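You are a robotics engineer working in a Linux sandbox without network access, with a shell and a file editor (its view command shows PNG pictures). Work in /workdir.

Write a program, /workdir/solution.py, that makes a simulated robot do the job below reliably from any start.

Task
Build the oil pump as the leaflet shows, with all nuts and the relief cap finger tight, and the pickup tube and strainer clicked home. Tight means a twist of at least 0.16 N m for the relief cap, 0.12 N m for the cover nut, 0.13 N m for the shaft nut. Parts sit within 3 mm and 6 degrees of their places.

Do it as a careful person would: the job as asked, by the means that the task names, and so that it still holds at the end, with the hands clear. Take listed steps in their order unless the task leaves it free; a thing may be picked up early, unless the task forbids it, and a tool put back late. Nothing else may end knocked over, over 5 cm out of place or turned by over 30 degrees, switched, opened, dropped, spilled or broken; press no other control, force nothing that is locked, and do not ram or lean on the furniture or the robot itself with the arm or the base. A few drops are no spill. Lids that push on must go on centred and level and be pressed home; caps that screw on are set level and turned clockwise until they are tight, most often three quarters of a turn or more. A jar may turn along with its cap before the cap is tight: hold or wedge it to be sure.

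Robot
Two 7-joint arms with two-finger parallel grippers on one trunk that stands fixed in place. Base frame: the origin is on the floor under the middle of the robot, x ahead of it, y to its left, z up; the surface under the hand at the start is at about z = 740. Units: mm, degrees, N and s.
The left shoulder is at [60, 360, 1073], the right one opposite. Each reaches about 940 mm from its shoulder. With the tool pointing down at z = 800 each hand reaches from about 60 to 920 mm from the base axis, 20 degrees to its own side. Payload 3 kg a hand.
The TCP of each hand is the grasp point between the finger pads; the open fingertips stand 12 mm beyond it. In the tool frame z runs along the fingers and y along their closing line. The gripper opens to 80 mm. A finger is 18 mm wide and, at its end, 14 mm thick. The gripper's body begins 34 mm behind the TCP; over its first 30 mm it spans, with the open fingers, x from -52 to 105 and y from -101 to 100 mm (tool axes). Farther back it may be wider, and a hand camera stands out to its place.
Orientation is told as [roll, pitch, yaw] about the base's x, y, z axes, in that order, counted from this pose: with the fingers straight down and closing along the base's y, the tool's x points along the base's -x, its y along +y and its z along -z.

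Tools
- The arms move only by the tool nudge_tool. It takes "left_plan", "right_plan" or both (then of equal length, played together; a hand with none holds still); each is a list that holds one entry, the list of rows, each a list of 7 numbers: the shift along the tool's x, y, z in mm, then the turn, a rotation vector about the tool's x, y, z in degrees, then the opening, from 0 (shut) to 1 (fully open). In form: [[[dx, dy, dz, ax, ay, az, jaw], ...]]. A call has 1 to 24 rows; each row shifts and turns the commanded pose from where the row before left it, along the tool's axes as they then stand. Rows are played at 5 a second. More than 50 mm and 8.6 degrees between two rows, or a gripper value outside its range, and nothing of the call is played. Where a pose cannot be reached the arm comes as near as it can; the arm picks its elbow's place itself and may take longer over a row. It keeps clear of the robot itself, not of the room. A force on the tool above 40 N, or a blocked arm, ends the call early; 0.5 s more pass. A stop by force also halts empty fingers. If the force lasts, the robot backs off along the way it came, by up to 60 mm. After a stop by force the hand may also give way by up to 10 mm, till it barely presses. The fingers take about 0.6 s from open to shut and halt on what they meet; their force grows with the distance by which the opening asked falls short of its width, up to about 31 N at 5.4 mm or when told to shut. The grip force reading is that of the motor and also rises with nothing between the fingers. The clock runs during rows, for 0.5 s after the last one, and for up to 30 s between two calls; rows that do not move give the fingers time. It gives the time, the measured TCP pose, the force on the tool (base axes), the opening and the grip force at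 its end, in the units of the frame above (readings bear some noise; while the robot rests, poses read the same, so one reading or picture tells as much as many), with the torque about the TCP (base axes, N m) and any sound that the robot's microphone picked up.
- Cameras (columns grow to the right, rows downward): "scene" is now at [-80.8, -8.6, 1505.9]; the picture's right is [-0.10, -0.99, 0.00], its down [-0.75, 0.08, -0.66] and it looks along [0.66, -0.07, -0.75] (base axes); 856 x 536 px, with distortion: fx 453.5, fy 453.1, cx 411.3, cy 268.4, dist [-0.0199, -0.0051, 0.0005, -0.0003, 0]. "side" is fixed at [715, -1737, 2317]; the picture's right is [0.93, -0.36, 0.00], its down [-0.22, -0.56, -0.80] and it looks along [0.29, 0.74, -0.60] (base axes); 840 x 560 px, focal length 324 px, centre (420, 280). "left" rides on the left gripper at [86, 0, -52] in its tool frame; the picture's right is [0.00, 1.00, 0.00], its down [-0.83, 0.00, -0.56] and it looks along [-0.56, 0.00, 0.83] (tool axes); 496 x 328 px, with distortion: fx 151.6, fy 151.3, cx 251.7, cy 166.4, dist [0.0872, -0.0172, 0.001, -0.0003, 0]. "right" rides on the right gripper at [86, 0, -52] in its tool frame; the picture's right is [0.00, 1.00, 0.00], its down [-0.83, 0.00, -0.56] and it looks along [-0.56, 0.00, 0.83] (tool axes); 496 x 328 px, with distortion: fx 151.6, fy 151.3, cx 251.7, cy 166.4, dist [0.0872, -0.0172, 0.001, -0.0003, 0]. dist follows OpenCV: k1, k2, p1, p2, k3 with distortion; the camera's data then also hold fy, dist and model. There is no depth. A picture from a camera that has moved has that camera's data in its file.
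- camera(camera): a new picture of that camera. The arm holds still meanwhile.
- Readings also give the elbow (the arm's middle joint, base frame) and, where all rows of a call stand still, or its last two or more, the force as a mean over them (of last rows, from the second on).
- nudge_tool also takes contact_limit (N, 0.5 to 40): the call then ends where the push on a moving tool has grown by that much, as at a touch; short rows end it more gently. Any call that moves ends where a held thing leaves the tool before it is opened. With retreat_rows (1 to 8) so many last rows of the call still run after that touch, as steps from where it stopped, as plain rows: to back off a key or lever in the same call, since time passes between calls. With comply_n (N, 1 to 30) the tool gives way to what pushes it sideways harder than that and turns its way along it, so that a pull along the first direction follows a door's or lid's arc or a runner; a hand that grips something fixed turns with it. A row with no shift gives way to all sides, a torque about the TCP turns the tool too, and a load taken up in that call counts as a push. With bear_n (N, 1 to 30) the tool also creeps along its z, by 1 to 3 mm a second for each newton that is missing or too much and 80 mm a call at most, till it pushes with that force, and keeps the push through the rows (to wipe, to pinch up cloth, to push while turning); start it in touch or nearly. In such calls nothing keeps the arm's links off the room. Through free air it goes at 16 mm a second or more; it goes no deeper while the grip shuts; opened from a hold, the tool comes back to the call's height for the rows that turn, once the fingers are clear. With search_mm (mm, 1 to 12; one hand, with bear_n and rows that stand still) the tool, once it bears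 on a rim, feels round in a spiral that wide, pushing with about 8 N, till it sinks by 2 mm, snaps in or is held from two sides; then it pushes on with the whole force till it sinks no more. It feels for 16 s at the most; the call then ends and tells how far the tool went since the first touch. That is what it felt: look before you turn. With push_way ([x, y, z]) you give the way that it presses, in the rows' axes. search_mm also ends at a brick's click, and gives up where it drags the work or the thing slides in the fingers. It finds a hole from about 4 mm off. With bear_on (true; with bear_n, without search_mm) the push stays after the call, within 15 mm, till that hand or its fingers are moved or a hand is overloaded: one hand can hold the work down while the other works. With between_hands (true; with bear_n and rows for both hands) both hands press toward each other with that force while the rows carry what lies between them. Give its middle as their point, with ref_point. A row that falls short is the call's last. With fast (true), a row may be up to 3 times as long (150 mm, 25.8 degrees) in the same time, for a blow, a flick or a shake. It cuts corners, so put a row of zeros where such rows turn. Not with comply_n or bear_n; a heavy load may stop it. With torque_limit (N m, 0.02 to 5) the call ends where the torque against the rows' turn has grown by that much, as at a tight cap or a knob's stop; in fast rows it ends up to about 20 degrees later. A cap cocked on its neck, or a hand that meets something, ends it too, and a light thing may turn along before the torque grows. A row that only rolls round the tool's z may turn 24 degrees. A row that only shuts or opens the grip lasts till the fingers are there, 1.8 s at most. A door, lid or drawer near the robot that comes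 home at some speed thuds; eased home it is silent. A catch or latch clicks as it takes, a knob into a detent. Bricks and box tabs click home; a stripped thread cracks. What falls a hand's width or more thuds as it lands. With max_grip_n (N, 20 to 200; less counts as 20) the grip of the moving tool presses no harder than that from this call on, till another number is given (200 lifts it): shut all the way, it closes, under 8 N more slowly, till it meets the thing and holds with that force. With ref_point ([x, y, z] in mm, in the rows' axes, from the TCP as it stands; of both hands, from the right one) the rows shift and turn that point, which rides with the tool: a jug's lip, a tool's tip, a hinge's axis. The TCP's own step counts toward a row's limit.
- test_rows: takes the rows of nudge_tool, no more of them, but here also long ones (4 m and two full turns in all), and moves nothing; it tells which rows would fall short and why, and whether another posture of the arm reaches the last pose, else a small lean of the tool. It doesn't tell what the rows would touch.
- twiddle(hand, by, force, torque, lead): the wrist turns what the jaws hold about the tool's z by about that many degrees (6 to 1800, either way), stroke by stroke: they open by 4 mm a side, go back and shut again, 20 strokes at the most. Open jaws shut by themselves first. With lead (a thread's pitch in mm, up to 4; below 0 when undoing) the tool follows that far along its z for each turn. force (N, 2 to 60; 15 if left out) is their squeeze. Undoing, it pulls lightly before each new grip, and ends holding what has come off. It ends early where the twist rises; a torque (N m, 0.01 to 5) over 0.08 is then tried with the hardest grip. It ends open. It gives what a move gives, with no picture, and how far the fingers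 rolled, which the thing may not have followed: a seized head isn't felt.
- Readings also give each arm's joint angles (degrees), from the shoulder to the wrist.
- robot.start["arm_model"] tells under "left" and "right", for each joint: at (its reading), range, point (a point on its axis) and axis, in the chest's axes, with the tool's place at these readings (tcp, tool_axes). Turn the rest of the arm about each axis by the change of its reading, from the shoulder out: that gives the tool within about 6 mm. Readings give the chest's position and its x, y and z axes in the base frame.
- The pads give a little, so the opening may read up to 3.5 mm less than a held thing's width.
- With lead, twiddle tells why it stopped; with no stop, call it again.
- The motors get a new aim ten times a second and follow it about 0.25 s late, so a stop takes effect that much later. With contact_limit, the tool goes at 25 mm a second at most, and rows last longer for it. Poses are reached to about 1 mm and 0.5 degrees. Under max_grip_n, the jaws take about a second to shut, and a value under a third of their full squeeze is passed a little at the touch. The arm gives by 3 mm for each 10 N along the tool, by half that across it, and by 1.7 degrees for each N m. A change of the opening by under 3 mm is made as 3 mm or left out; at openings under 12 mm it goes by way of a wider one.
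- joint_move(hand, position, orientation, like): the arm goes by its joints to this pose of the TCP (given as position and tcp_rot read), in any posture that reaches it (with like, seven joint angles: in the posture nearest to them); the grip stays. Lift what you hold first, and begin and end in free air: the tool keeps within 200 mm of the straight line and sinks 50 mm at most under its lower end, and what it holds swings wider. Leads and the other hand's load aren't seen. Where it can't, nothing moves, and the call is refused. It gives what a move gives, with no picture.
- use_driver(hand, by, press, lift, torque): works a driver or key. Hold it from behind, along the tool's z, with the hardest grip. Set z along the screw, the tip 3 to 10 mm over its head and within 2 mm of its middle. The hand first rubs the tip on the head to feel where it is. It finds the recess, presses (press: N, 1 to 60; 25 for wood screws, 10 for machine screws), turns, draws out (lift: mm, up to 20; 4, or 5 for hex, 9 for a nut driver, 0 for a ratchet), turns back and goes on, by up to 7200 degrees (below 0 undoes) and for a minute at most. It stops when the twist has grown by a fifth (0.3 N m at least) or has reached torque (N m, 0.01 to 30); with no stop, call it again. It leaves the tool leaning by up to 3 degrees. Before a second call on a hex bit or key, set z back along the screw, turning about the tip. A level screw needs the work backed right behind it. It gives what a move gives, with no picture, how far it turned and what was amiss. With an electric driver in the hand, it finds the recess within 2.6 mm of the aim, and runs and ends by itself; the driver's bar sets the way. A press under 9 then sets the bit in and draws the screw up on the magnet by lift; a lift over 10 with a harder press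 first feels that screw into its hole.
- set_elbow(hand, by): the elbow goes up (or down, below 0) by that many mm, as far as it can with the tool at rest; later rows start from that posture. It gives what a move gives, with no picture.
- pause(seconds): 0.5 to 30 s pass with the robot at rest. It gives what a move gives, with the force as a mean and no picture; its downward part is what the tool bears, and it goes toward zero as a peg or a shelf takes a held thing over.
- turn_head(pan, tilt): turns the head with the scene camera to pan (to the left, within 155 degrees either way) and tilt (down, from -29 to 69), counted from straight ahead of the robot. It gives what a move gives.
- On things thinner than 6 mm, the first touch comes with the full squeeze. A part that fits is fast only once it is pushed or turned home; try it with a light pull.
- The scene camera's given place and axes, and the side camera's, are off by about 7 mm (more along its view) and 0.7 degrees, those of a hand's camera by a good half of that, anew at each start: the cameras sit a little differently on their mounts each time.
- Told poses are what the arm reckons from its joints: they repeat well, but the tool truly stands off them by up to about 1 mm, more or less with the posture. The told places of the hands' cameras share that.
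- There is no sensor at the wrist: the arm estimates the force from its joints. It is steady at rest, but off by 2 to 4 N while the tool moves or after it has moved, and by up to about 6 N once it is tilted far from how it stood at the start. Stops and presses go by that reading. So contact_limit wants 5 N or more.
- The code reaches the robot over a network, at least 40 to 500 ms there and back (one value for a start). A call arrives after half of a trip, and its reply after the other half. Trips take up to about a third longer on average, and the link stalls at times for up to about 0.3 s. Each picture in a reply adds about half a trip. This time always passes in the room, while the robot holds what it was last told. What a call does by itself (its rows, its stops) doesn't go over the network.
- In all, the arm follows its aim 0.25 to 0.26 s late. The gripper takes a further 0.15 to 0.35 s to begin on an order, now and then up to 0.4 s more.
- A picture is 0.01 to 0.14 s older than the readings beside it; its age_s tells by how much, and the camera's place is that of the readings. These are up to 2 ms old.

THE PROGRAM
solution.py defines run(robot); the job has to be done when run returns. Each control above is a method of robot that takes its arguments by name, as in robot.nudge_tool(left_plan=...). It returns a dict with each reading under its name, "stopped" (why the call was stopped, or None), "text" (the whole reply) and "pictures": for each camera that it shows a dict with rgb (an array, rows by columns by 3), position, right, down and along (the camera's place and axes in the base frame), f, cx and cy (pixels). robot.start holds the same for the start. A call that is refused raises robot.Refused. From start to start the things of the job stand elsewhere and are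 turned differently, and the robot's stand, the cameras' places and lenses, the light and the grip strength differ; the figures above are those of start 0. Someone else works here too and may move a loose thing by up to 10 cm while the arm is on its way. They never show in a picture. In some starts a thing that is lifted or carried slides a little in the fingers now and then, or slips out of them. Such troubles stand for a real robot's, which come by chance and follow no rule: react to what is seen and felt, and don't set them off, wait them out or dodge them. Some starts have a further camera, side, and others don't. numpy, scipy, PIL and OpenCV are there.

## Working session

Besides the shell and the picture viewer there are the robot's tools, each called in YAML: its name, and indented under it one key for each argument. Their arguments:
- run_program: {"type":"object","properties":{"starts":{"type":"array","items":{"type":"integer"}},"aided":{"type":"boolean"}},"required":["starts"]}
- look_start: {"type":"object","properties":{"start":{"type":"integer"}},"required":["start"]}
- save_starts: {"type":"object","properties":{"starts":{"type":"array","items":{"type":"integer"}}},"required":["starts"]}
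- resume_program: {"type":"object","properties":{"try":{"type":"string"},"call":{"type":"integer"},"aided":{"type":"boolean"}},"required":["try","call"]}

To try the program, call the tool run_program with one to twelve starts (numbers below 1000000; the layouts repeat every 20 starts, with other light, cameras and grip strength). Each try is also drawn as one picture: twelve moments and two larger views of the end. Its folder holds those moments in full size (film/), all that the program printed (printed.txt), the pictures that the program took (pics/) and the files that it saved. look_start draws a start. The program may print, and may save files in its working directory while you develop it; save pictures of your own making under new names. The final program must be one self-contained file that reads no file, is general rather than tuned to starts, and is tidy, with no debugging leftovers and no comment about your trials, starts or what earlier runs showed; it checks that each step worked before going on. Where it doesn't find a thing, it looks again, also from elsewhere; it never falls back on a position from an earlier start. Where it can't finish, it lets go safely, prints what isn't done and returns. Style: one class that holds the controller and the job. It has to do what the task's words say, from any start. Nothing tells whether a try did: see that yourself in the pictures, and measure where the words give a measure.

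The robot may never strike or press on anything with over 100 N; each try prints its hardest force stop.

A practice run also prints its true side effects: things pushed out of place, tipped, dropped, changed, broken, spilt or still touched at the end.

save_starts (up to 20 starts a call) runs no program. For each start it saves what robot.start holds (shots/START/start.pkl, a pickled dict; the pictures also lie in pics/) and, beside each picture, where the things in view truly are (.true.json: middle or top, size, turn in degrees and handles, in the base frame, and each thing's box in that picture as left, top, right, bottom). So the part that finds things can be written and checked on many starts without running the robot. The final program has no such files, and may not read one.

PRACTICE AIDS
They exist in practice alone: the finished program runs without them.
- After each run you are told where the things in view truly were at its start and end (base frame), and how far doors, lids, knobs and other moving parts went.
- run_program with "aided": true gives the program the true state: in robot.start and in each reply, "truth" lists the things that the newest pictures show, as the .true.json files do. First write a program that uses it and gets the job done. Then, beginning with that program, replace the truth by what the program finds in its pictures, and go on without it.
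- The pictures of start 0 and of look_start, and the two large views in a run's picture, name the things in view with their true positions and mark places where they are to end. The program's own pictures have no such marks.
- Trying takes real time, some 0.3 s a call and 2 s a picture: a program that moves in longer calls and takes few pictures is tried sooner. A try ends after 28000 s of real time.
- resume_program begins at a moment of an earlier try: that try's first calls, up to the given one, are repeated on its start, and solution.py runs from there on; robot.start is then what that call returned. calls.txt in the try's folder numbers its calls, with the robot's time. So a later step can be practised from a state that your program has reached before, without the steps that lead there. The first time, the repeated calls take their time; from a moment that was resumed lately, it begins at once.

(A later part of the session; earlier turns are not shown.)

```bash
cd /workdir; cat src/10_geom.py src/20_pic.py src/30_body.py
```

```text
"""Builds the oil pump of the leaflet from the parts that lie on the bench.

Lengths are in mm, angles in degrees, forces in N; places are in the robot's base frame
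unless a name or comment says otherwise.
"""
import functools
import itertools
from types import SimpleNamespace as Record

import cv2
import numpy as np
from scipy import ndimage
from scipy.spatial import ConvexHull
from scipy.spatial.transform import Rotation

TABLE = 740.0
UP = np.array([0.0, 0.0, 1.0])
HANDS = ("left", "right")


# --------------------------------------------------------------------------- geometry

def turned(vector):
    """The rotation matrix of a rotation vector."""
    return cv2.Rodrigues(np.radians(np.asarray(vector, float)))[0]


def turn_between(a, b):
    """The rotation vector, in the axes of a, that turns orientation a into b."""
    return Rotation.from_matrix(a.T @ b).as_rotvec(degrees=True)


def about_z(angle):
    return turned([0, 0, angle])


def tool_axes(yaw, pitch=0.0, roll=0.0):
    """The tool's axes as columns. A pitch below 0 swings the fingers away from the camera."""
    return about_z(yaw) @ turned([0, pitch, 0]) @ turned([roll, 0, 0]) @ np.diag([-1.0, 1.0, -1.0])


def heading(angle):
    """Level unit vectors at these angles."""
    a = np.radians(angle)
    return np.stack([np.cos(a), np.sin(a), np.zeros_like(a)], -1)


def bearing(vector):
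    return float(np.degrees(np.arctan2(vector[1], vector[0])))


def wrap(angle, period=360.0):
    return (angle + period / 2) % period - period / 2


def apart(a, b):
    """The level distance of two places."""
    return float(np.hypot(a[0] - b[0], a[1] - b[1]))


def at_height(place, z):
    return np.array([place[0], place[1], z], float)


def placed(pose, points):
    """Points given in the frame (x, y, yaw) of a thing, in the base frame."""
    return np.asarray(points, float) @ about_z(pose[2]).T + [pose[0], pose[1], 0.0]


# --------------------------------------------------------------------------- pictures

def make_view(picture, tool=None):
    """A picture with its camera and its colour maps; tool gives the axes of a hand that bears it."""
    rgb = picture["rgb"].astype(np.float32)
    view = Record(rgb=rgb, tool=tool,
                  told_place=np.array(picture["position"], float),
                  told_axes=np.array([picture["right"], picture["down"], picture["along"]], float),
                  focal=np.array([picture["f"], picture.get("fy", picture["f"])]),
                  centre=np.array([picture["cx"], picture["cy"]]),
                  dist=np.array(picture.get("dist", np.zeros(5)), float),
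                  clear=np.ones(rgb.shape[:2], np.float32))
    view.place, view.axes = view.told_place, view.told_axes
    return view


def remount(view, error):
    """Corrects a hand camera for its mounting error (shift and turn in the tool's axes)."""
    view.place = view.told_place + view.tool @ error[:3]
    view.axes = view.told_axes @ turned(view.tool @ error[3:]).T


def project(view, points):
    """The pixels of points; points behind or far beside the camera land outside the picture."""
    local = (np.asarray(points, float) - view.place) @ view.axes.T
    depth = np.maximum(local[..., 2], 1e-3)
    x, y = local[..., 0] / depth, local[..., 1] / depth
    r2 = np.minimum(x * x + y * y, 4.0)
    k1, k2, p1, p2, k3 = view.dist
    gain = 1 + r2 * (k1 + r2 * (k2 + r2 * k3))
    bent = np.stack([x * gain + 2 * p1 * x * y + p2 * (r2 + 2 * x * x),
                     y * gain + p1 * (r2 + 2 * y * y) + 2 * p2 * x * y], -1)
    return np.clip(bent * view.focal + view.centre, -3000, 3000)


def sample(image, pixels, outside=0.0):
    """The image's values at pixels of any shape."""
    flat = pixels.reshape(-1, 2).astype(np.float32)
    grid = np.resize(flat, (len(flat) // 1024 + 1, 1024, 2))
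    values = cv2.remap(image, grid, None, cv2.INTER_LINEAR, borderValue=(outside,) * 4)
    return values.reshape(-1, *image.shape[2:])[:len(flat)].reshape(pixels.shape[:-1] + image.shape[2:])


def level_grid(centre, half_x, half_y, step, z):
    """Points on a level grid, indexed by x, then y."""
    xs, ys = np.arange(-half_x, half_x + step / 2, step), np.arange(-half_y, half_y + step / 2, step)
    return np.stack(np.broadcast_arrays(centre[0] + xs[:, None], centre[1] + ys[None], z), -1)


def ramp(value, zero, one):
    return np.clip((value - zero) / (one - zero), 0, 1).astype(np.float32)


def add_colour_maps(view):
    """Adds the maps that tell the materials apart; all are relative to the bench's own colour."""
    logs = np.log(cv2.GaussianBlur(view.rgb, (0, 0), 0.7) + 6)
    red, green, blue = logs[..., 0], logs[..., 1], logs[..., 2]
    greenness, warmth, light = green - (red + blue) / 2, red - blue, logs.mean(-1)
    bench = (greenness > 0.09) & (np.abs(warmth + 0.1) < 0.25)
    if bench.mean() < 0.02:
        bench = greenness >= np.quantile(greenness, 0.9)
    view.bench_colour = np.median(view.rgb[bench], 0)
    view.green = greenness / np.median(greenness[bench])
    view.warm = warmth - np.median(warmth[bench]) - 0.12
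    view.light = light - np.median(light[bench])
    view.orange = red - green - np.median((red - green)[bench]) - 0.21
    view.maps = {"grey": ramp(view.green, 0.8, 0.3) * ramp(np.abs(view.warm), 0.4, 0.2),
                 "warm": ramp(view.warm, 0.15, 0.5),
                 "warmer than wood": ramp(view.warm, 0.5, 0.72),
                 "blue": ramp(view.warm, -0.3, -0.65)}
    view.thing = np.maximum(ramp(view.green, 0.8, 0.3), view.maps["warm"])
    return view


def find_pattern(image, grid, pattern, half, yaws, noise):
    """The pose (x, y, yaw) at which a pattern best correlates with an image over a level grid."""
    step = grid[1, 0, 0] - grid[0, 0, 0]
    radius = step * np.ceil(np.hypot(*half) / step)
    offsets = level_grid((0, 0), radius, radius, step, 0.0)
    image, best = image.astype(np.float32), (None, -1.0)
    for yaw in yaws:
        own = offsets @ about_z(yaw)
        window = ((np.abs(own[..., 0]) <= half[0]) & (np.abs(own[..., 1]) <= half[1])).astype(np.float32)
        window /= window.sum()
        values = pattern(own)
        values = values - (values * window).sum()
        kernel = values * window / np.sqrt((values ** 2 * window).sum())
        variance = cv2.filter2D(image ** 2, -1, window) - cv2.filter2D(image, -1, window) ** 2
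        match = cv2.filter2D(image, -1, kernel.astype(np.float32)) / np.sqrt(np.maximum(variance, 0) + noise ** 2)
        if match.max() > best[1]:
            best = np.array([*grid.reshape(-1, 3)[match.argmax(), :2], yaw]), float(match.max())
    return best


def circle(x, y, z, radius, count=24):
    """An outline: rows of place, outward direction and tangent."""
    out = heading(np.arange(count) * 360.0 / count)
    return np.stack([[x, y, z] + radius * out, out, np.cross(UP, out)], 1)


def rectangle(half_x, half_y, z, corner, step=6.0):
    """The straight parts of a rounded rectangle's outline."""
    rows = []
    for angle, (reach, half) in zip((0, 90, 180, 270), ((half_x, half_y), (half_y, half_x)) * 2):
        out, along = heading(angle), heading(angle + 90)
        rows += [(reach * out + s * along + z * UP, out, along)
                 for s in np.linspace(corner - half, half - corner, int(2 * (half - corner) / step) + 1)]
    return np.array(rows)


def hole(*arguments):
    """A circle whose inside is the empty side."""
    return circle(*arguments) * [[1], [-1], [1]]


def outline_at(pose, outline):
    moved = outline @ about_z(pose[2]).T
    moved[:, 0, :2] += pose[:2]
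    return moved


def find_edges(view, image, outline, reach):
    """Where, across each point of an outline, the image falls most steeply outward.

    Returns the edge's pixels, its normals in the picture and how far the image falls per pixel.
    """
    pixels = project(view, outline[:, 0])
    along = project(view, outline[:, 0] + 0.1 * outline[:, 2]) - pixels
    normals = along[:, ::-1] * [1, -1] / (np.linalg.norm(along, axis=1, keepdims=True) + 1e-9)
    outward = project(view, outline[:, 0] + 0.1 * outline[:, 1]) - pixels
    normals *= np.sign((normals * outward).sum(1, keepdims=True))
    steps = np.arange(-reach - 2, reach + 2.01, 0.25)
    across = pixels[:, None] + steps[:, None] * normals[:, None]
    profile = sample(image, across)
    fall, steps = (profile[:, :-6] - profile[:, 6:]) / 1.5, steps[3:-3]
    best = np.argmax(fall * np.exp(-0.5 * (steps / reach) ** 2), 1)
    peak = np.take_along_axis(fall, best[:, None], 1)
    near = np.abs(steps - steps[best, None]) < 1.6
    weights = np.maximum(fall - 0.6 * peak, 0) * near + 1e-9 * near
    offset = (weights * steps).sum(1) / weights.sum(1)
    seen = sample(view.clear, across[:, ::4]).min(1) > 0.99
    return pixels + offset[:, None] * normals, normals, np.where(seen, peak[:, 0], np.nan)


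def fit_outlines(views, images, outlines, start, spread, reaches, contrast):
    """Finds the parameters for which outlines(parameters), one for each view, lie on the images' edges.

    spread is how far each parameter is expected to be off. Returns the parameters and the share
    of the visible outline that found its edge.
    """
    start, spread = np.array(start, float), np.array(spread, float)
    found = start.copy()

    def misses(parameters):
        return np.concatenate([((project(view, outline[:, 0]) - pixels) * normals).sum(1) for
                               view, outline, (pixels, normals, _) in zip(views, outlines(parameters), edges)])

    for reach in reaches:
        edges = [find_edges(*row, reach) for row in zip(views, images, outlines(found))]
        fall = np.concatenate([edge[2] for edge in edges])
        trust = ramp(np.nan_to_num(fall), 0.3 * contrast, contrast)
        miss = misses(found)
        slope = np.stack([(misses(found + 0.01 * step) - miss) / 0.01 for step in np.diag(spread)], 1)
        change = np.zeros(len(found))
        for width in (reach, reach / 2, reach / 4, reach / 4):
            weight = trust / (1 + ((miss + slope @ change) / width) ** 2) / 0.5 ** 2
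            change = -np.linalg.solve(slope.T * weight @ slope + np.eye(len(found)),
                                      slope.T * weight @ miss + (found - start) / spread)
        found += change * spread
    on_edge = (np.abs(misses(found)) < 1.0) & (trust > 0.3)
    return found, on_edge.sum() / max(np.isfinite(fall).sum(), 0.3 * len(fall))


# --------------------------------------------------------------------------- the pump's body
# Its frame has the origin in the middle of the gasket and x toward the relief valve.

FACE = 780.3
DOWEL_HOLES = ((-54.0, 0.0), (54.0, -9.0))
STUDS = ((57.0, 39.0), (-57.0, -39.0), (-57.0, 39.0), (57.0, -39.0))
LONG_SHAFT, SHORT_SHAFT = (-17.5, 0.0), (17.5, 0.0)
RELIEF, PORT = (98.0, 0.0), (15.0, 33.0)
CAVITY = ((*LONG_SHAFT, 21.8), (*SHORT_SHAFT, 21.8), (6.0, 24.2, 10.0), (0.0, -21.4, 8.0))


def in_cavity(points, margin=0.0):
    return np.any([np.hypot(points[..., 0] - x, points[..., 1] - y) < r + margin for x, y, r in CAVITY], 0)


def gasket_outline():
    cavity = np.concatenate([hole(x, y, FACE, r, int(2 * r)) for x, y, r in CAVITY])
    rim = [row for row in cavity if sum(apart(row[0], c) < c[2] + 2.5 for c in CAVITY) == 1]
    return np.concatenate([rectangle(69.6, 51.4, FACE, 10), rim] + [hole(*h, FACE, 5.3, 10) for h in DOWEL_HOLES])


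GASKET = gasket_outline()


def gasket_image(view):
    return (view.rgb[..., 1] - 0.7 * view.rgb[..., 0]) / view.bench_colour[1]


def gasket_pattern(points):
    inside = (np.abs(points[..., 0]) < 69.6) & (np.abs(points[..., 1]) < 51.4)
    holes = np.any([np.hypot(points[..., 0] - x, points[..., 1] - y) < 5.3 for x, y in DOWEL_HOLES + STUDS], 0)
    return np.where(inside, np.where(in_cavity(points) | holes, -0.3, 1.0), 0.0)


def find_gasket(view, centre, half):
    """The rough pose of the body, but for half a turn, and how well it matches the picture."""
    grid = level_grid(centre, *half, 3.0, FACE)
    image = np.minimum(sample(gasket_image(view), project(view, grid), 0.5), 1.6)
    return find_pattern(image, grid, gasket_pattern, (81, 63), range(0, 180, 4), 0.05)


def gasket_pose(view, body, reach):
    """The body's exact pose, which lies within reach of the given one, and the share of the gasket that was found."""
    if reach:
        rough = find_gasket(view, body, (reach + 90, reach + 90))[0]
        body = [*rough[:2], body[2] + wrap(rough[2] - body[2], 180)]
    return fit_outlines([view], [gasket_image(view)], lambda pose: [outline_at(pose, GASKET)], body, (5, 5, 3),
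                        (6, 4, 3, 2, 2), 0.08)


def calibrate(views, body):
    """The mounting error of a hand's camera and the body's pose, from several views of the gasket."""
    def outlines(parameters):
        for view in views:
            remount(view, parameters[3:])
        return [outline_at(parameters[:3], GASKET)] * len(views)

    images = [gasket_image(view) for view in views]
    fits = [fit_outlines(views, images, outlines, [*np.add(body, (0, 0, half)), 0, 0, 0, 0, 0, 0],
                         [10, 10, 3, 4, 4, 4, 0.5, 0.5, 0.5], (12, 9, 6, 4, 3, 2, 2), 0.08) for half in (0, 180)]
    found, share = max(fits, key=lambda fit: fit[1])
    return found[3:], found[:3], share
```

```bash
cd /workdir; cat src/40_parts.py src/45_close.py
```

```text
# --------------------------------------------------------------------------- the loose parts
# A part's frame has the origin under its foot and z up its axis. Its shape is a list of convex pieces.

def drum(z0, z1, radius, top_radius=None, corners=20, x=0.0, y=0.0):
    ring = heading(np.arange(corners) * 360.0 / corners)
    return np.vstack([radius * ring + [x, y, z0], (top_radius or radius) * ring + [x, y, z1]])


def hexagon(z0, z1, across_flats):
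    """A hexagon with its corners on the x axis, so that fingers closing along y meet its flats."""
    return drum(z0, z1, across_flats / np.sqrt(3), corners=6)


def block(low, high):
    return np.array(list(itertools.product(*zip(low, high))), float)


def slab(half_x, half_y, corner, z0, z1):
    return np.vstack([drum(z0, z1, corner, corners=8, x=sx * (half_x - corner), y=sy * (half_y - corner))
                      for sx in (-1, 1) for sy in (-1, 1)])


def teeth(z0, z1):
    return [drum(z0, z1, 13)] + [block((10, -2.2, z0), (21, 2.2, z1)) @ about_z(36 * k).T for k in range(10)]


def kind(count, colour, shape, grip=(0, 0, 0, 0), period=0, flats=10, seen=None, shaft=None, light=(-9, 9),
         hue=(-9, 9), lies=(), across=0, crown=None):
    """A kind of part.

    grip: the height of the TCP over its foot, the width that reads, and the openings to take it and to let it go.
    across: the turn of the hand that takes it. flats: the turn between two ways to take it.
    crown: the height at which fingertips that are set on it come to rest.
    period: the turn after which its silhouette is the same (0: round).
    seen: the pieces that show their own colour when it stands, as polished flanks mirror the bench;
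    shaft: such a flank in front of them. light, hue: the ranges of its mean brightness and hue.
    lies: the tilts at which it can rest when it has fallen over.
    """
    corners = np.vstack(shape)
    return Record(count=count, colour=colour, shape=shape, period=period, flats=flats, seen=seen, shaft=shaft,
                  light=light, hue=hue, lies=lies, across=across, hold=(grip[0] - PAD) * UP, width=grip[1],
                  opening=grip[2], release=grip[3], height=corners[:, 2].max(), crown=crown or corners[:, 2].max(),
                  radius=np.hypot(corners[:, 0], corners[:, 1]).max())


RACK = 14.0  # the height of the wooden rack, in whose holes the dowels stand
PAD = 4.0  # how far beyond the TCP a part's hold lies
BRASS, COPPER = (0.0, 0.27), (0.3, 0.7)
KINDS = {
    "rack": kind(1, "warm", [block((-105, -65, 0), (105, 65, RACK))], period=180),
    "dowel": kind(2, "grey", [drum(0, 42, 5)], (42, 8.8, 30, 17), seen=[drum(40, 42, 4.7)], lies=(90,)),
    "short gear": kind(1, "grey", [drum(8, 32, 20.5), drum(0, 66, 7)], (64, 13.5, 36, 24), period=36,
                       seen=[drum(30, 32, 17.5), drum(64, 66, 7)], shaft=[drum(32, 56, 7)], lies=(90, 113)),
    "long gear": kind(1, "grey", [drum(8, 32, 20.5), drum(0, 85, 7), drum(85, 100, 5)], (69, 13.5, 36, 24), period=36,
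                      seen=[drum(30, 32, 17.5), drum(84, 100, 5.5)], shaft=[drum(32, 76, 7)], lies=(90, 103)),
    "plunger": kind(1, "warm", [drum(0, 26, 8)], (31, 14.3, 36, 24), hue=BRASS, lies=(90,)),
    "spring": kind(1, "blue", [drum(0, 36, 7.5)], (38, 13.5, 36, 24), lies=(90,)),
    "relief cap": kind(1, "grey", [hexagon(0, 21, 30), drum(21, 31, 14, 12)], (23, 29.5, 52, 43), period=60, flats=60,
                       seen=[hexagon(19, 21, 30), drum(21, 31, 14, 12)], light=(-9, -0.35), lies=(90, 180)),
    "cover": kind(1, "grey", [slab(70, 52, 8, 0, 10), block((-33, -16, 10), (33, 16, 22)), drum(10, 24, 13, x=15, y=33)],
                  (25, 65.5, 80, 80), period=180, flats=180, light=(0.1, 9), across=90, crown=22),
    "bush": kind(2, "warm", [drum(0, 17, 10), drum(17, 25, 13)], (30, 25, 46, 36), hue=COPPER, lies=(80, 180)),
    "cover nut": kind(4, "grey", [drum(0, 3, 11), hexagon(3, 11, 16)], (16.5, 15.5, 38, 26), flats=60,
                      light=(-0.3, 9), lies=(180,)),
    "drive gear": kind(1, "grey", [drum(0, 10, 32), drum(10, 20, 15)], (24, 29.6, 50, 40), light=(-9, -0.15), lies=(180,)),
    "shaft nut": kind(1, "warm", [drum(0, 3, 13), hexagon(3, 11, 19)], (16.5, 18.5, 42, 31), flats=60, hue=BRASS,
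                      lies=(180,)),
    "tube": kind(1, "warm", [drum(0, 60, 9), drum(13, 16, 13), drum(60, 72, 9, 26.5), drum(72, 82, 26.5)],
                 (81, 52, 76, 68), hue=BRASS, lies=(77.1, 180)),
    "strainer": kind(1, "grey", [drum(0, 12, 29)], (14, 56.7, 78, 74), light=(0.0, 9)),
}


def colour_on(name, floor):
    """The map in which a kind of part stands out from the bench or, higher up, from the wooden rack."""
    return "warmer than wood" if KINDS[name].colour == "warm" and floor > TABLE else KINDS[name].colour


def make_part(name, middle, yaw=0.0, tilt=0.0, floor=TABLE):
    """A part that rests on the floor with the middle of its axis over a place; its axis leans toward yaw."""
    axes = about_z(yaw) @ turned([0, tilt, 0])
    lowest = (np.vstack(KINDS[name].shape) @ axes[2]).min()
    foot = at_height(np.asarray(middle[:2]) - axes[:2, 2] * KINDS[name].height / 2, floor - lowest)
    return Record(name=name, kind=KINDS[name], colour=colour_on(name, floor), foot=foot, axes=axes, yaw=yaw, tilt=tilt,
                  floor=floor, score=0.0)


def along_axis(part, height):
    return part.foot + height * part.axes[:, 2]


def middle_of(part):
    return along_axis(part, part.kind.height / 2)


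def pieces_of(part, pieces=None):
    return [piece @ part.axes.T + part.foot for piece in pieces or part.kind.shape]


def frame_round(view, pieces, margin):
    """The corner and shape of a window that holds the pieces' picture."""
    pixels = project(view, np.vstack(pieces))
    low = np.floor(pixels.min(0) - margin)
    return low, tuple(np.minimum(np.ceil(pixels.max(0) + margin - low).astype(int) + 1, 600)[::-1])


def silhouette(view, pieces, low, shape):
    """The share of each pixel of a window that the pieces cover."""
    fine = np.zeros((3 * shape[0], 3 * shape[1]), np.uint8)
    for piece in pieces:
        corners = np.rint(((project(view, piece) - low) * 3 + 1) * 16).astype(np.int32)
        cv2.fillConvexPoly(fine, cv2.convexHull(corners), 255, 8, 4)
    return cv2.resize(fine, shape[::-1], interpolation=cv2.INTER_AREA).astype(np.float32) / 255


def window(image, low, shape):
    """The part of an image that begins at a corner; beyond the picture it is 0."""
    shift = np.array([[1, 0, -low[0]], [0, 1, -low[1]]], np.float32)
    return cv2.warpAffine(image, shift, shape[::-1], flags=cv2.INTER_NEAREST)


def match_part(views, part, reach, seen=None, band=3.0):
    """Shifts a part by up to reach to where its silhouettes match the views best, and scores it (1: perfectly)."""
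    seen = seen or (part.kind.seen if part.tilt == 0 else None)
    pieces = pieces_of(part, seen)
    anchor = np.mean([piece.mean(0) for piece in pieces], 0)
    shifts = level_grid((0, 0), reach, reach, min(reach / 12, 1.5), 0.0)
    total, weights = np.full(shifts.shape[:2], 0.0), 0.01
    for view in views:
        blur = band * view.focal[0] / max((anchor - view.place) @ view.axes[2], 30.0)
        low, shape = frame_round(view, pieces, 2 * blur + 2)
        mask, care = silhouette(view, pieces, low, shape), window(view.clear, low, shape)
        shown = (mask * care).sum() / (mask.sum() + 1e-6)
        if shown < 0.6:
            continue
        if seen:
            care *= 1 - np.maximum(silhouette(view, pieces_of(part), low, shape) - mask, 0) * 0.7
        if seen and part.kind.shaft:
            care *= 1 - silhouette(view, pieces_of(part, part.kind.shaft), low, shape)
        rim = (cv2.GaussianBlur(mask, (0, 0), 0.7) - cv2.GaussianBlur(mask, (0, 0), blur + 0.7)) * care
        inner, outer = np.maximum(rim, 0), np.maximum(-rim, 0)
        kernel = inner / (inner.sum() + 1e-6) - outer / (outer.sum() + 1e-6)
        moves = project(view, anchor + shifts) - project(view, anchor)
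        pad = int(min(np.abs(moves).max(), 80)) + 2
        image = window(view.maps[part.colour], low - pad, (shape[0] + 2 * pad, shape[1] + 2 * pad))
        weight = (shown * (view.place - anchor)[2] / np.linalg.norm(view.place - anchor)) ** 2
        total += weight * sample(cv2.matchTemplate(image, kernel, cv2.TM_CCORR), moves + pad)
        weights += weight
    peak = np.maximum(total - (total.max() - 0.03 * weights), 0)
    peak *= np.linalg.norm(shifts - shifts.reshape(-1, 3)[total.argmax()], axis=-1) < 4
    found = Record(**vars(part))
    found.foot = part.foot + np.tensordot(peak, shifts, 2) / peak.sum()
    found.score = float(total.max() / weights)
    return found


def colour_fit(views, part):
    """How well (0 to 1) the brightness and hue at a part's place suit its kind."""
    sums, pieces = np.full(4, 1e-6), pieces_of(part)
    for view in views:
        low, shape = frame_round(view, pieces, 1)
        mask = silhouette(view, pieces, low, shape) * window(view.maps[part.colour] * view.clear, low, shape)
        sums += [mask.sum()] + [(mask * window(m, low, shape)).sum() for m in (view.light, view.warm, view.orange)]
    light, hue = sums[1] / sums[0], sums[3] / sums[2]
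    off = max(part.kind.light[0] - light, light - part.kind.light[1], 0) / 0.5
    if part.kind.colour == "warm":
        off += max(part.kind.hue[0] - hue, hue - part.kind.hue[1], 0) / 0.15
    return max(1 - off, 0.3)


def views_of(views, place, count):
    """The views that show a place most steeply."""
    showing = [view for view in views if sample(view.clear, project(view, place)) > 0.99]
    return sorted(showing, key=lambda view: apart(view.place, place) / (view.place[2] - place[2]))[:count]


def best_pose(views, name, near, reach, tilts, floor=TABLE):
    """The best match of a kind near a place, over these tilts and all turns that show."""
    period, trials = KINDS[name].period, []
    for tilt in tilts:
        step = 15 if tilt % 180 else 6
        yaws = range(0, 360, step) if tilt % 180 else range(0, period, step) if period > 36 else [0]
        found = max((match_part(views, make_part(name, near, yaw, tilt, floor), reach) for yaw in yaws),
                    key=lambda part: part.score)
        if len(yaws) > 1:
            found = max((match_part(views, make_part(name, middle_of(found), found.yaw + turn, tilt, floor), 5)
                         for turn in np.linspace(-step, step, 9) * 0.67), key=lambda part: part.score)
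        trials.append(found)
    found = max(trials, key=lambda part: part.score)
    found.score *= colour_fit(views, found)
    return found


def agreed(views, images, grid, slant, unseen):
    """The mean of the two lowest values that the views' images show at each point of a level grid.

    Views count only where they look down at no more than slant.
    """
    lowest, second = np.full((2,) + grid.shape[:2], 2.0, np.float32)
    for view, image in zip(views, images):
        near = np.linalg.norm(grid - view.place, axis=-1) * np.cos(np.radians(slant)) < view.place[2] - TABLE
        seen = sample(np.where(view.clear > 0, image, np.float32(9)), project(view, grid[near]), 9.0)
        seen[seen > 1] = 2
        second[near] = np.minimum(second[near], np.maximum(lowest[near], seen))
        lowest[near] = np.minimum(lowest[near], seen)
    return np.where(lowest > 1, unseen, np.where(second > 1, lowest, (lowest + second) / 2))


def covers(pieces, place, margin):
    """Whether a place lies within a margin of the pieces, seen from above."""
    outline = cv2.convexHull(np.vstack(pieces)[:, :2].astype(np.float32))
    return cv2.pointPolygonTest(outline, (float(place[0]), float(place[1])), True) > -margin


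def survey_grid(z):
    return level_grid((600, -100), 420, 700, 2.0, z)


def map_bench(views):
    """The cells of the survey grid on the open bench, and convex pieces for the leaflet and the box behind it."""
    def square(cells):
        return np.ones((cells, cells), np.uint8)

    def footprint(points):
        return ((np.abs(points[..., 1]) < 210) & (points[..., 0] > 0)).astype(float)

    grid = survey_grid(TABLE)
    free = (agreed(views, [view.thing for view in views], grid + 3 * UP, 68, 1) < 0.5).astype(np.uint8)
    labels = ndimage.label(cv2.morphologyEx(free, cv2.MORPH_OPEN, square(9)))[0]
    largest = (labels == 1 + np.argmax(np.bincount(labels.ravel())[1:])).astype(np.uint8)
    corners = cv2.boxPoints(cv2.minAreaRect(cv2.findNonZero(largest)))
    top = cv2.fillConvexPoly(np.zeros_like(free), corners.astype(np.int32), 1)
    taken = top * (1 - free)
    stand = find_pattern(taken[150:], grid[150:], footprint, (60, 250), np.arange(-24, 25, 1.5), 0.2)[0]
    own = (grid - at_height(stand, 0)) @ about_z(stand[2])
    behind = (own[..., 0] > -6) & (np.abs(own[..., 1]) < 216)
    labels = ndimage.label(cv2.morphologyEx(taken * (~behind & (own[..., 0] > -20)), cv2.MORPH_OPEN, square(29)))[0]
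    boxes = np.unique(labels[(labels > 0) & (own[..., 0] > 115)])
    walls = [placed(stand, [(x, y, TABLE + z) for x, z in ((0, 0), (93, 268), (195, 0)) for y in (-211, 211)])]
    walls += [grid[labels == label] + 200 * UP for label in boxes]
    return (cv2.erode(top * ~np.isin(labels, boxes), square(9)) > 0) & ~behind, walls


def spots(views, colour, bench):
    """The lumps of a colour on the bench: middle, radius of the circle that fits in, and the views that show it."""
    heights, images = (6, 20, 32, 45), [view.maps[colour] for view in views]
    slices = np.array([agreed(views, images, survey_grid(TABLE + height), 55, 0) for height in heights])
    blobs = ndimage.binary_fill_holes((cv2.GaussianBlur(slices.max(0), (0, 0), 0.8) > 0.4) & bench)
    depth = cv2.GaussianBlur(ndimage.distance_transform_edt(blobs).astype(np.float32) * 2, (0, 0), 1.0)
    peaks = (depth > 1.5) & (depth > cv2.dilate(depth, np.ones((9, 9), np.uint8)) - 0.8)
    labels, count = ndimage.label(ndimage.binary_dilation(peaks, iterations=2))
    for label in range(1, count + 1):
        cells = labels == label
        place = survey_grid(TABLE + heights[np.argmax(slices[:, cells].mean(1))])[cells].mean(0)
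        radius, near = depth[cells].max(), views_of(views, place, 6)
        ring = place + (1.5 * radius + 12) * heading(np.arange(0, 360, 15))
        round_it = np.median([sample(view.maps[colour], project(view, ring)) for view in near] or [np.ones(24)], 0)
        if round_it.mean() < (0.7 if radius > 35 else 0.4):
            yield Record(colour=colour, place=place, radius=radius, views=near)


def find_parts(views, wanted, known, pump, bench):
    """The known parts and those of the wanted kinds that the views show on the bench beside them and the pump."""
    found, wanted = list(known), list(wanted)
    taken = [pump] + [pieces_of(part) for part in known if part.name != "rack"]
    colours = {colour_on(name, floor) for name in wanted for floor in (TABLE, TABLE + RACK)}
    lumps = [spot for colour in sorted(colours) for spot in spots(views, colour, bench)]

    def trials(names, fallen):
        for spot, name in itertools.product(lumps, sorted(names)):
            sort = KINDS[name]
            on_rack = any(part.name == "rack" and covers(pieces_of(part), spot.place, 0) for part in found)
            floor = TABLE + on_rack * (RACK - 10 * (name == "dowel" and not fallen))
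            if (colour_on(name, floor) != spot.colour or not sort.radius / 4 - 2 < spot.radius < sort.radius + 12
                    or any(covers(shape, spot.place, 3) for shape in taken)):
                continue
            if fallen and sort.lies:
                yield best_pose(spot.views[:4], name, spot.place, 12 + sort.height / 2 * (sort.height > 60), sort.lies, floor)
            elif not fallen:
                yield best_pose(spot.views, name, spot.place, max(12, sort.radius / 3), [0], floor)

    def accept(candidates, least):
        for part in sorted(candidates, key=lambda part: -part.score):
            if (part.score > least and part.name in wanted
                    and not any(covers(shape, middle_of(part), 3) for shape in taken)):
                wanted.remove(part.name)
                found.append(part)
                taken.extend([pieces_of(part)] if part.name != "rack" else [])

    accept(trials({"rack", "cover"} & set(wanted), False), 0.35)
    for rack in [part for part in found if part.name == "rack" and "dowel" in wanted]:
        seeds = level_grid((0, 0), 90, 50, 20.0, 42.0).reshape(-1, 3) @ rack.axes.T + rack.foot
        lumps += [Record(colour="grey", place=seed, radius=4, views=views_of(views, seed, 6)) for seed in seeds]
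    accept(trials({"tube"} & set(wanted), True), 0.5)
    standing = list(trials(set(wanted) - {"rack", "cover"}, False))
    accept(standing, 0.52)
    accept(standing + list(trials(set(wanted), True)), 0.22)
    return found

# --------------------------------------------------------------------------- a part from close by

def cover_outline(z):
    holes = [hole(*place, z + 10, 5.7, 12) for place in STUDS] + [hole(*place, z + 10, 5.4, 12) for place in DOWEL_HOLES]
    bores = [hole(*place, z + 22, 10.2) for place in (LONG_SHAFT, SHORT_SHAFT)] + [hole(*PORT, z + 24, 9.3)]
    return np.concatenate([rectangle(70, 52, z + 10, 10)] + holes + bores)


def best_of(views, parts, reach, seen=None):
    return max((match_part(views, part, reach, seen, 2.0) for part in parts), key=lambda part: part.score)


def variants(part, turns=(0,), tilts=(0,)):
    return [make_part(part.name, middle_of(part), part.yaw + turn, part.tilt + tilt, part.floor)
            for turn in turns for tilt in tilts]


def hexagon_yaw(view, part):
    """The turn of a nut, from how sharply the picture changes across the edges of its top."""
    yaws, share = np.arange(0.0, 60.0, 2.0), np.linspace(0.08, 0.92, 9)[:, None]
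    corners = (part.kind.shape[1][0, 0] - 0.3) * heading(yaws[:, None] + np.arange(0, 361, 60))
    edges = corners[:, :-1, None] * (1 - share) + corners[:, 1:, None] * share
    pixels = project(view, along_axis(part, part.kind.height) + edges)
    along = pixels[:, :, -1:] - pixels[:, :, :1]
    along /= np.linalg.norm(along, axis=-1, keepdims=True)
    across, image = along[..., ::-1] * [1, -1], np.dstack([view.light, view.maps[part.colour]])
    change = [sum(np.linalg.norm(sample(image, pixels + k * across + 0.6 * way)
                                 - sample(image, pixels + k * across - 0.6 * way), axis=-1) for k in (-0.6, 0, 0.6))
              for way in (across, along)]
    energy = (np.sqrt(change[0]) - np.sqrt(change[1])).sum((1, 2))
    return bearing(np.maximum(energy - np.median(energy), 0) ** 2 @ heading(6 * yaws)) / 6


def slot_pose(view, part):
    """The place and turn of the drive gear's slot."""
    def darkness(points):
        return -ramp(np.maximum(np.linalg.norm(points, axis=-1) - 7.4, np.abs(points[..., 1]) - 5.4), 0.4, -0.4)

    grid = level_grid(part.foot, 16, 16, 0.4, part.foot[2] + part.kind.height - 0.5)
    image = sample(view.light, project(view, grid))
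    return find_pattern(np.minimum(image, np.median(image)), grid, darkness, (10, 10), np.arange(0, 180, 1.5), 0.02)[0]


def cover_pose(views, pose, z, spread):
    """The pose of the cover with its foot at this height, and the share of its outline that was found."""
    outline = cover_outline(z)
    return fit_outlines(views, [view.light for view in views], lambda pose: [outline_at(pose, outline)] * len(views),
                        pose, spread, (6, 4, 3, 2, 2), 0.1)


def covered_pose(view, body, reach, seats):
    """As gasket_pose, for a body that bears the cover and, on that, the parts of these seats."""
    if reach:
        grid = level_grid(body, reach + 90, reach + 90, 3.0, FACE + 10)
        rough = find_pattern(sample(view.maps["grey"], project(view, grid)), grid,
                             lambda points: 1.0 * (np.abs(points[..., :2]) < (70, 52)).all(-1), (85, 67),
                             body[2] + np.arange(-45, 46, 3), 0.1)
        body = rough[0]
    hide(view, [placed(body, piece) for seat in seats for piece in seat.pieces])
    return cover_pose([view], body, FACE + 0.2, (4, 4, 3))


def refine(view, part):
    """A part's exact place and turn from a picture taken close above it."""
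    if part.tilt % 180:
        for step in (3.0, 1.0):
            tilts = step * np.arange(-2, 5) if part.name == "tube" and step > 1 else [0]
            part = best_of([view], variants(part, step * np.arange(-3, 4), tilts), 8)
        return part
    seen = teeth(31, 32) if part.kind.period == 36 else None
    turns = np.arange(0, part.kind.period, 3.0 if seen else 2.0) if part.kind.period in (36, 60) else [0]
    found = best_of([view], variants(part, turns), 8, seen)
    pose = np.array([*found.foot[:2], found.yaw])
    if "nut" in part.name:
        pose[2] = hexagon_yaw(view, found)
    elif part.name == "drive gear":
        pose = slot_pose(view, found)
    elif part.name == "cover":
        pose = max((cover_pose([view], pose + [0, 0, half], part.floor, (4, 4, 3)) for half in (0, 180)),
                   key=lambda fit: fit[1])[0]
    return Record(**{**vars(make_part(part.name, pose, pose[2], part.tilt, part.floor)), "score": found.score})
```

```bash
cd /workdir; cat src/50_room.py src/60_plan.py
```

```text
# --------------------------------------------------------------------------- room for the gripper
# A pose of the tool is an array of x, y, z, yaw, pitch and roll. Its yaw follows the wrist beyond a half turn.

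SIDE = {"left": 1, "right": -1}
CAMERA = np.array([86.0, 0.0, -52.0])
HAND_PIECES = [block((-21, -101, -64), (21, 101, -34.5)), block((-33, -101, -110), (33, 101, -50)),
               block((-53, -17, -110), (-21, 17, -44)), block((21, -22, -85), (106, 22, -44)),
               drum(-270, -110, 58, corners=10)]
BODY_PIECES = ([slab(70, 52, 8, TABLE, FACE), drum(TABLE, FACE, 18, x=RELIEF[0]), drum(FACE, 790.1, 12, x=RELIEF[0])]
               + [drum(FACE, 803, 5, x=x, y=y) for x, y in STUDS])


def pose_at(place, yaw, pitch=0.0, roll=0.0):
    return np.array([*place, yaw, pitch, roll], float)


def axes_of(pose):
    return tool_axes(*pose[3:])


def pose_with(place, axes, near=0.0):
    """The pose of a tool with these axes, with the yaw that is nearest to a given one."""
    rest = axes @ tool_axes(0)
    yaw, roll = np.degrees(np.arctan2([rest[1, 0], rest[2, 1]], [rest[0, 0], rest[2, 2]]))
    return pose_at(place, near + wrap(yaw - near), -np.degrees(np.arcsin(np.clip(rest[2, 0], -1, 1))), roll)


def shifted(pose, shift):
    return pose + [*shift, 0, 0, 0]


def lifted(pose, z):
    return pose_at(at_height(pose, z), *pose[3:])


def yawed(pose, angle):
    return pose + [0, 0, 0, angle, 0, 0]


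def steps_along(poses, length, turn):
    """The poses, with so many more between them that no step is longer or turns further than this."""
    path = [poses[0]]
    for a, b in zip(poses, poses[1:]):
        count = max(np.linalg.norm((b - a)[:3]) / length, np.linalg.norm((b - a)[3:]) / turn)
        path += list(np.linspace(a, b, int(np.ceil(count - 1e-9)) + 1)[1:])
    return path


def row_between(a, b, opening):
    return [*axes_of(a).T @ (b - a)[:3], *turn_between(axes_of(a), axes_of(b)), opening / 80]


def shoulder(hand):
    return np.array([60.0, 360.0 * SIDE[hand], 1073.0])


def strain(hand, pose):
    """How awkward a pose is for an arm; infinite where the arm's length or its last joint rule it out."""
    fingers = axes_of(pose)[:, 2]
    out = pose[:3] - 207 * fingers - shoulder(hand)
    stretch = np.hypot(np.linalg.norm(np.cross(out, fingers)) - 88, out @ fingers)
    twist = SIDE[hand] * (pose[3] - bearing(out))
    if not (190 < stretch < 716 and -195 < twist < 105):
        return np.inf
    return float(ramp(stretch, 560, 716) ** 2 + 4 * ramp(stretch, 300, 190) ** 2) + 0.4 * ((twist + 45) / 150) ** 4


def swing(hand, start, goal, pull):
    """Poses on an arc round the shoulder from one pose to another, drawn in by pull where the arm has room."""
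    centre = shoulder(hand)
    ends = [(apart(end, centre) - np.clip(apart(end, centre) - 400, 0, pull), bearing(end[:3] - centre), *end[2:])
            for end in (start, goal)]
    return [np.array([*(centre + reach * heading(angle))[:2], *rest])
            for reach, angle, *rest in np.linspace(*ends, int(abs(ends[0][1] - ends[1][1]) / 25) + 2)]


def finger_pieces(opening, sides=(1, -1)):
    """The fingers in the tool's frame."""
    y = opening / 2
    tip = block((-9, y, -8), (9, y + 14, 12))
    shank = np.vstack([block((-9, y + 4, -6), (9, y + 17, -6)), block((-11, y + 16, -35), (11, y + 33, -35))])
    return [piece * [1, side, 1] for piece in (tip, shank) for side in sides]


def skin(pieces, step):
    """Points about a step apart on the faces of convex pieces."""
    points = list(pieces)
    for piece in pieces:
        for a, b, c in piece[ConvexHull(piece).simplices]:
            count = int(np.ptp([a, b, c], axis=0).max() / step * 1.5) + 1
            u, v = np.array(np.triu_indices(count + 1))[..., None] / count
            points.append(a + v * (b - a) + u * (c - b))
    points = np.vstack(points)
    return points[np.unique(np.rint(points / step), axis=0, return_index=True)[1]]


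FINGER_SKIN = skin(finger_pieces(0, [1]), 3.5)
HAND_SKIN = np.vstack([skin(HAND_PIECES[:4], 8), skin(HAND_PIECES[4:], 25)])


def finger_points(opening):
    finger = FINGER_SKIN + [0, opening / 2, 0]
    return np.vstack([finger, finger * [1, -1, 1]])


def gripper_points(opening):
    return np.vstack([finger_points(opening), HAND_SKIN])


def hull(corners, margin=0.0):
    """A convex obstacle, as its faces and its box."""
    faces = np.unique(ConvexHull(corners).equations.round(5), axis=0) - [0, 0, 0, margin]
    return Record(faces=faces, low=corners.min(0) - margin, high=corners.max(0) + margin)


def solid(corners, margin=0.0):
    """A convex obstacle that reaches down to the bench."""
    return hull(np.vstack([corners, corners * [1, 1, 0] + (TABLE - 20) * UP]), margin)


def gaps(points, pose, solids, horizon=20.0):
    """The gaps, up to the horizon, from points in the tool's frame to each solid and, last, to the bench."""
    points = points @ axes_of(pose).T + pose[:3]
    points = points[np.argsort(points[:, 2])]
    low, high, found = points.min(0) - horizon, points.max(0) + horizon, [horizon]
    for body in solids:
        if (body.low < high).all() and (body.high > low).all():
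            near = points[:np.searchsorted(points[:, 2], body.high[2] + horizon)]
            near = near[((near > body.low - horizon) & (near < body.high + horizon)).all(1)]
            if len(near):
                found.append((near @ body.faces[:, :3].T + body.faces[:, 3]).max(1).min())
    return np.array(found + [points[0, 2] - TABLE])


def crowding(points, pose, solids):
    """How tight the room is at a pose; infinite where something is touched."""
    found = gaps(points, pose, solids)
    return np.inf if found[:-1].min() < 1.5 or found[-1] < 0.5 else float(np.exp((4 - found[:-1]) / 3).sum())


def hide(view, pieces):
    """Marks what convex pieces cover in a picture."""
    covered = np.zeros(view.clear.shape, np.uint8)
    for piece in pieces:
        cv2.fillConvexPoly(covered, cv2.convexHull(project(view, piece).astype(np.int32)), 1)
    view.clear *= 1 - cv2.dilate(covered, np.ones((7, 7), np.uint8))


def hide_gripper(view, opening, load=()):
    """Marks what the gripper and the pieces that it holds cover in its own camera's picture."""
    palm = [block((-21, y, -36), (21, y + 50, -34.5)) for y in range(-100, 100, 50)]
    hide(view, [piece @ view.tool.T + view.tcp for piece in finger_pieces(opening) + palm + list(load)])
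    view.clear[-22:] = 0


def grip_pose(part, yaw, pitch=0.0, roll=0.0):
    """The pose at which the tool takes a part, with the fingertips clear of what it rests on.

    On a lying part the tool rolls about the part's axis.
    """
    axes = turned(roll * part.axes[:, 2]) @ tool_axes(yaw, pitch) if part.tilt % 180 else tool_axes(yaw, pitch, roll)
    place = part.foot + part.axes @ part.kind.hold - PAD * axes[:, 2]
    tips = part.floor + 1.5 if part.tilt else part.foot[2] + part.kind.hold[2] + PAD - 12
    place[2] = max(place[2], tips + np.abs(axes[2]) @ [9, part.kind.opening / 2 + 14, 12])
    return pose_with(place, axes, yaw)


def turns_to(yaw, period):
    """All yaws of the wrist that are a whole number of periods from this one."""
    return wrap(yaw, period) + period * np.arange(-(270 // period) - 1, 270 // period + 2)

# --------------------------------------------------------------------------- where the parts go

def seat(name, place, foot, entry, top=None, period=10, sweeps=(0,), keyed=0.0, drop=0.0, thread=0.0, twist=0.0,
         clicks=False):
    """A part's place in the body's frame.

    foot, entry, top: the heights of its foot when it is home, where the fit begins and over all that it must pass.
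    period: the turn between two ways to put it in. sweeps: the clockwise turns for which the hand wants room.
    keyed: the height of its foot at which it goes further only if it is turned the right way.
    drop: how far it sinks by itself. thread: how far it is screwed down, to a twist (N m).
    """
    pieces = [piece + [*place, foot] for piece in KINDS[name].shape]
    return Record(name=name, place=place, foot=foot, entry=entry, top=top or entry, period=period, sweeps=sweeps,
                  keyed=keyed, drop=drop, thread=thread, twist=twist, clicks=clicks, pieces=pieces)


PITCH = 1.5
BULKY = ("cover", "tube", "strainer")  # in the hand, these hide the pump from its camera
SCREWED = {"period": 5, "sweeps": (240, 180, 120, 60)}
SEATS = [
    *(seat("dowel", place, 754, FACE) for place in DOWEL_HOLES),
    seat("short gear", SHORT_SHAFT, 745, 772.3, FACE),
    seat("long gear", LONG_SHAFT, 745, 772.3, FACE, sweeps=(50,), keyed=769),
    seat("plunger", RELIEF, 744, 790.1, drop=30),
    seat("spring", RELIEF, 770, 790.1),
    seat("relief cap", RELIEF, 781, 790.1, 806, thread=6.0, twist=0.16, **SCREWED),
    seat("cover", (0, 0), 780.5, 803, 845, period=360, drop=8),
    seat("bush", LONG_SHAFT, 786, 830, 845),
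    seat("bush", SHORT_SHAFT, 786, 811),
    *(seat("cover nut", place, 790.4, 803, thread=8.6, twist=0.12, **SCREWED) for place in STUDS),
    seat("drive gear", LONG_SHAFT, 812, 845, sweeps=(200,), keyed=830),
    seat("shaft nut", LONG_SHAFT, 831.6, 845, thread=9.4, twist=0.13, **SCREWED),
    seat("tube", PORT, 791, 808, 822, clicks=True),
    seat("strainer", PORT, 863, 873, clicks=True),
]


def top_of(part):
    return np.vstack(pieces_of(part))[:, 2].max()


def grips(part):
    """The poses at which a part can be taken, each with a cost for its lean."""
    if part.tilt % 180:
        leans = itertools.product(range(-30, 56, 5), (0, -12, 12, -24, 24))
        return [((pitch / 40) ** 2 + abs(roll) / 4, grip_pose(part, yaw, pitch, roll))
                for pitch, roll in leans for yaw in turns_to(part.yaw, 180)]
    leans = itertools.product((0, -8, 8, -16, 16, -26, 26), (0, -5, 5))
    return [(0.3 * abs(pitch) + 1.5 * abs(roll), grip_pose(part, yaw, pitch, roll))
            for pitch, roll in leans for yaw in turns_to(part.yaw + part.kind.across, part.kind.flats)]


def in_hand(part, pose):
    """A part in the frame of a tool that has taken it at a pose; the pads set it along and midway between them."""
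    own = axes_of(pose).T @ part.axes
    up = own[:, 2] * [1, 0, 1] / np.linalg.norm(own[::2, 2])
    ahead = np.cross([0, own[1, 1], 0] if part.tilt % 180 else own[:, 1], up)
    ahead /= np.linalg.norm(ahead)
    axes = np.column_stack([ahead, np.cross(up, ahead), up])
    hold = axes_of(pose).T @ (part.foot + part.axes @ part.kind.hold - pose[:3]) * [1, 0, 1]
    return Record(**{**vars(part), "foot": hold - axes @ part.kind.hold, "axes": axes})


def put_pose(held, goal):
    """The tool's pose that brings a held part to a goal."""
    axes = goal.axes @ held.axes.T
    return pose_with(goal.foot - axes @ held.foot, axes)


def swivel(pose, pivot, yaw):
    """A pose turned to another yaw about the upright through a pivot."""
    return pose_at(pivot + about_z(yaw - pose[3]) @ (pose[:3] - pivot), yaw, *pose[4:])


def put_near(held, goal, yaw):
    """The tool's pose, of about this yaw, that brings a held part to a goal."""
    put = put_pose(held, goal)
    return swivel(put, middle_of(goal), yaw + wrap(put[3] - yaw, goal.period))


def goal_for(part, period=10, sweeps=(0,), lean=58.5):
    """Where a part is to be put, but for whole periods of turn; the tool may lean by so much there."""
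    return Record(**vars(part), period=period, sweeps=sweeps, most_lean=lean)


def best_put(hand, held, goal, solids, known):
    """The cost, the pose and the sweep of the best way to bring a held part to a goal; known caches the crowding."""
    first, best = put_pose(held, goal), (np.inf, None, 0)
    if np.abs(first[4:]).max() > goal.most_lean:
        return best
    points = np.vstack([gripper_points(held.kind.release), finger_points(held.kind.width)])
    poses, costs = [swivel(first, middle_of(goal), yaw) for yaw in turns_to(first[3], goal.period)], []
    for pose in poses:
        cost, key = strain(hand, pose), tuple(np.rint(pose))
        if cost < np.inf and key not in known:
            known[key] = crowding(points, pose, solids)
        costs.append(cost + known.get(key, 0.0) + (abs(pose[4]) / 40) ** 2)
    for sweep in goal.sweeps:
        count = sweep // goal.period
        for last in range(count, len(poses)):
            cost = max(costs[last - count:last + 1]) + 120 / (sweep or np.inf)
            best = min(best, (cost, poses[last], sweep), key=lambda way: way[0])
    return best


def plan_move(hands, part, goal, solids):
    """The best way for a hand to take a part and bring it to a goal, or None. solids gives each hand's obstacles."""
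    picks = [(lean + strain(hand, pose), lean, hand, pose) for lean, pose in grips(part) for hand in hands]
    points, own = gripper_points(part.kind.opening), [solid(piece, -3) for piece in pieces_of(part)]
    best, known = Record(cost=np.inf), {}
    for cost, lean, hand, pick in sorted(picks, key=lambda pick: pick[0]):
        if cost >= best.cost:
            break
        cost += crowding(points, pick, solids[hand])
        if cost < best.cost and crowding(HAND_SKIN, pick, own) < np.inf:
            more, put, sweep = best_put(hand, in_hand(part, pick), goal, solids[hand], known)
            cost += more + (0 if put is None else abs(put[3] - pick[3]) / 600)
            if cost < best.cost:
                best = Record(cost=cost, lean=lean, hand=hand, pick=pick, put=put, sweep=sweep, goal=goal)
    return best if best.cost < np.inf else None


def bracing(holder, shaft, yaw, solids):
    """How one hand's shut fingertips, from this yaw, keep the drive gear from turning while the other turns the nut.

    The hands lean apart, so that their wrists have room. Gives the cost and the poses at which both begin.
    """
    turner, axes = HANDS[holder == "left"], tool_axes(yaw, -58)
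    brace = pose_at(at_height(shaft, 822) - 33 * heading(yaw) - 12 * axes[:, 2], yaw, -58)
    start = pose_at(at_height(shaft, 850), wrap(yaw + 180) + 30, -20)
    cost = strain(holder, brace) + sum(crowding(HAND_SKIN, shifted(brace, -back * axes[:, 2]), solids) for back in (0, 25))
    solids = solids + [hull(piece @ axes.T + brace[:3]) for piece in HAND_PIECES + finger_pieces(0)]
    cost += max(strain(turner, pose) + crowding(gripper_points(33), pose, solids)
                for pose in (yawed(start, -turn) for turn in (0, 30, 60)))
    return Record(cost=cost + abs(abs(yaw) - 90) / 10, holder=holder, turner=turner, brace=brace, start=start)
```

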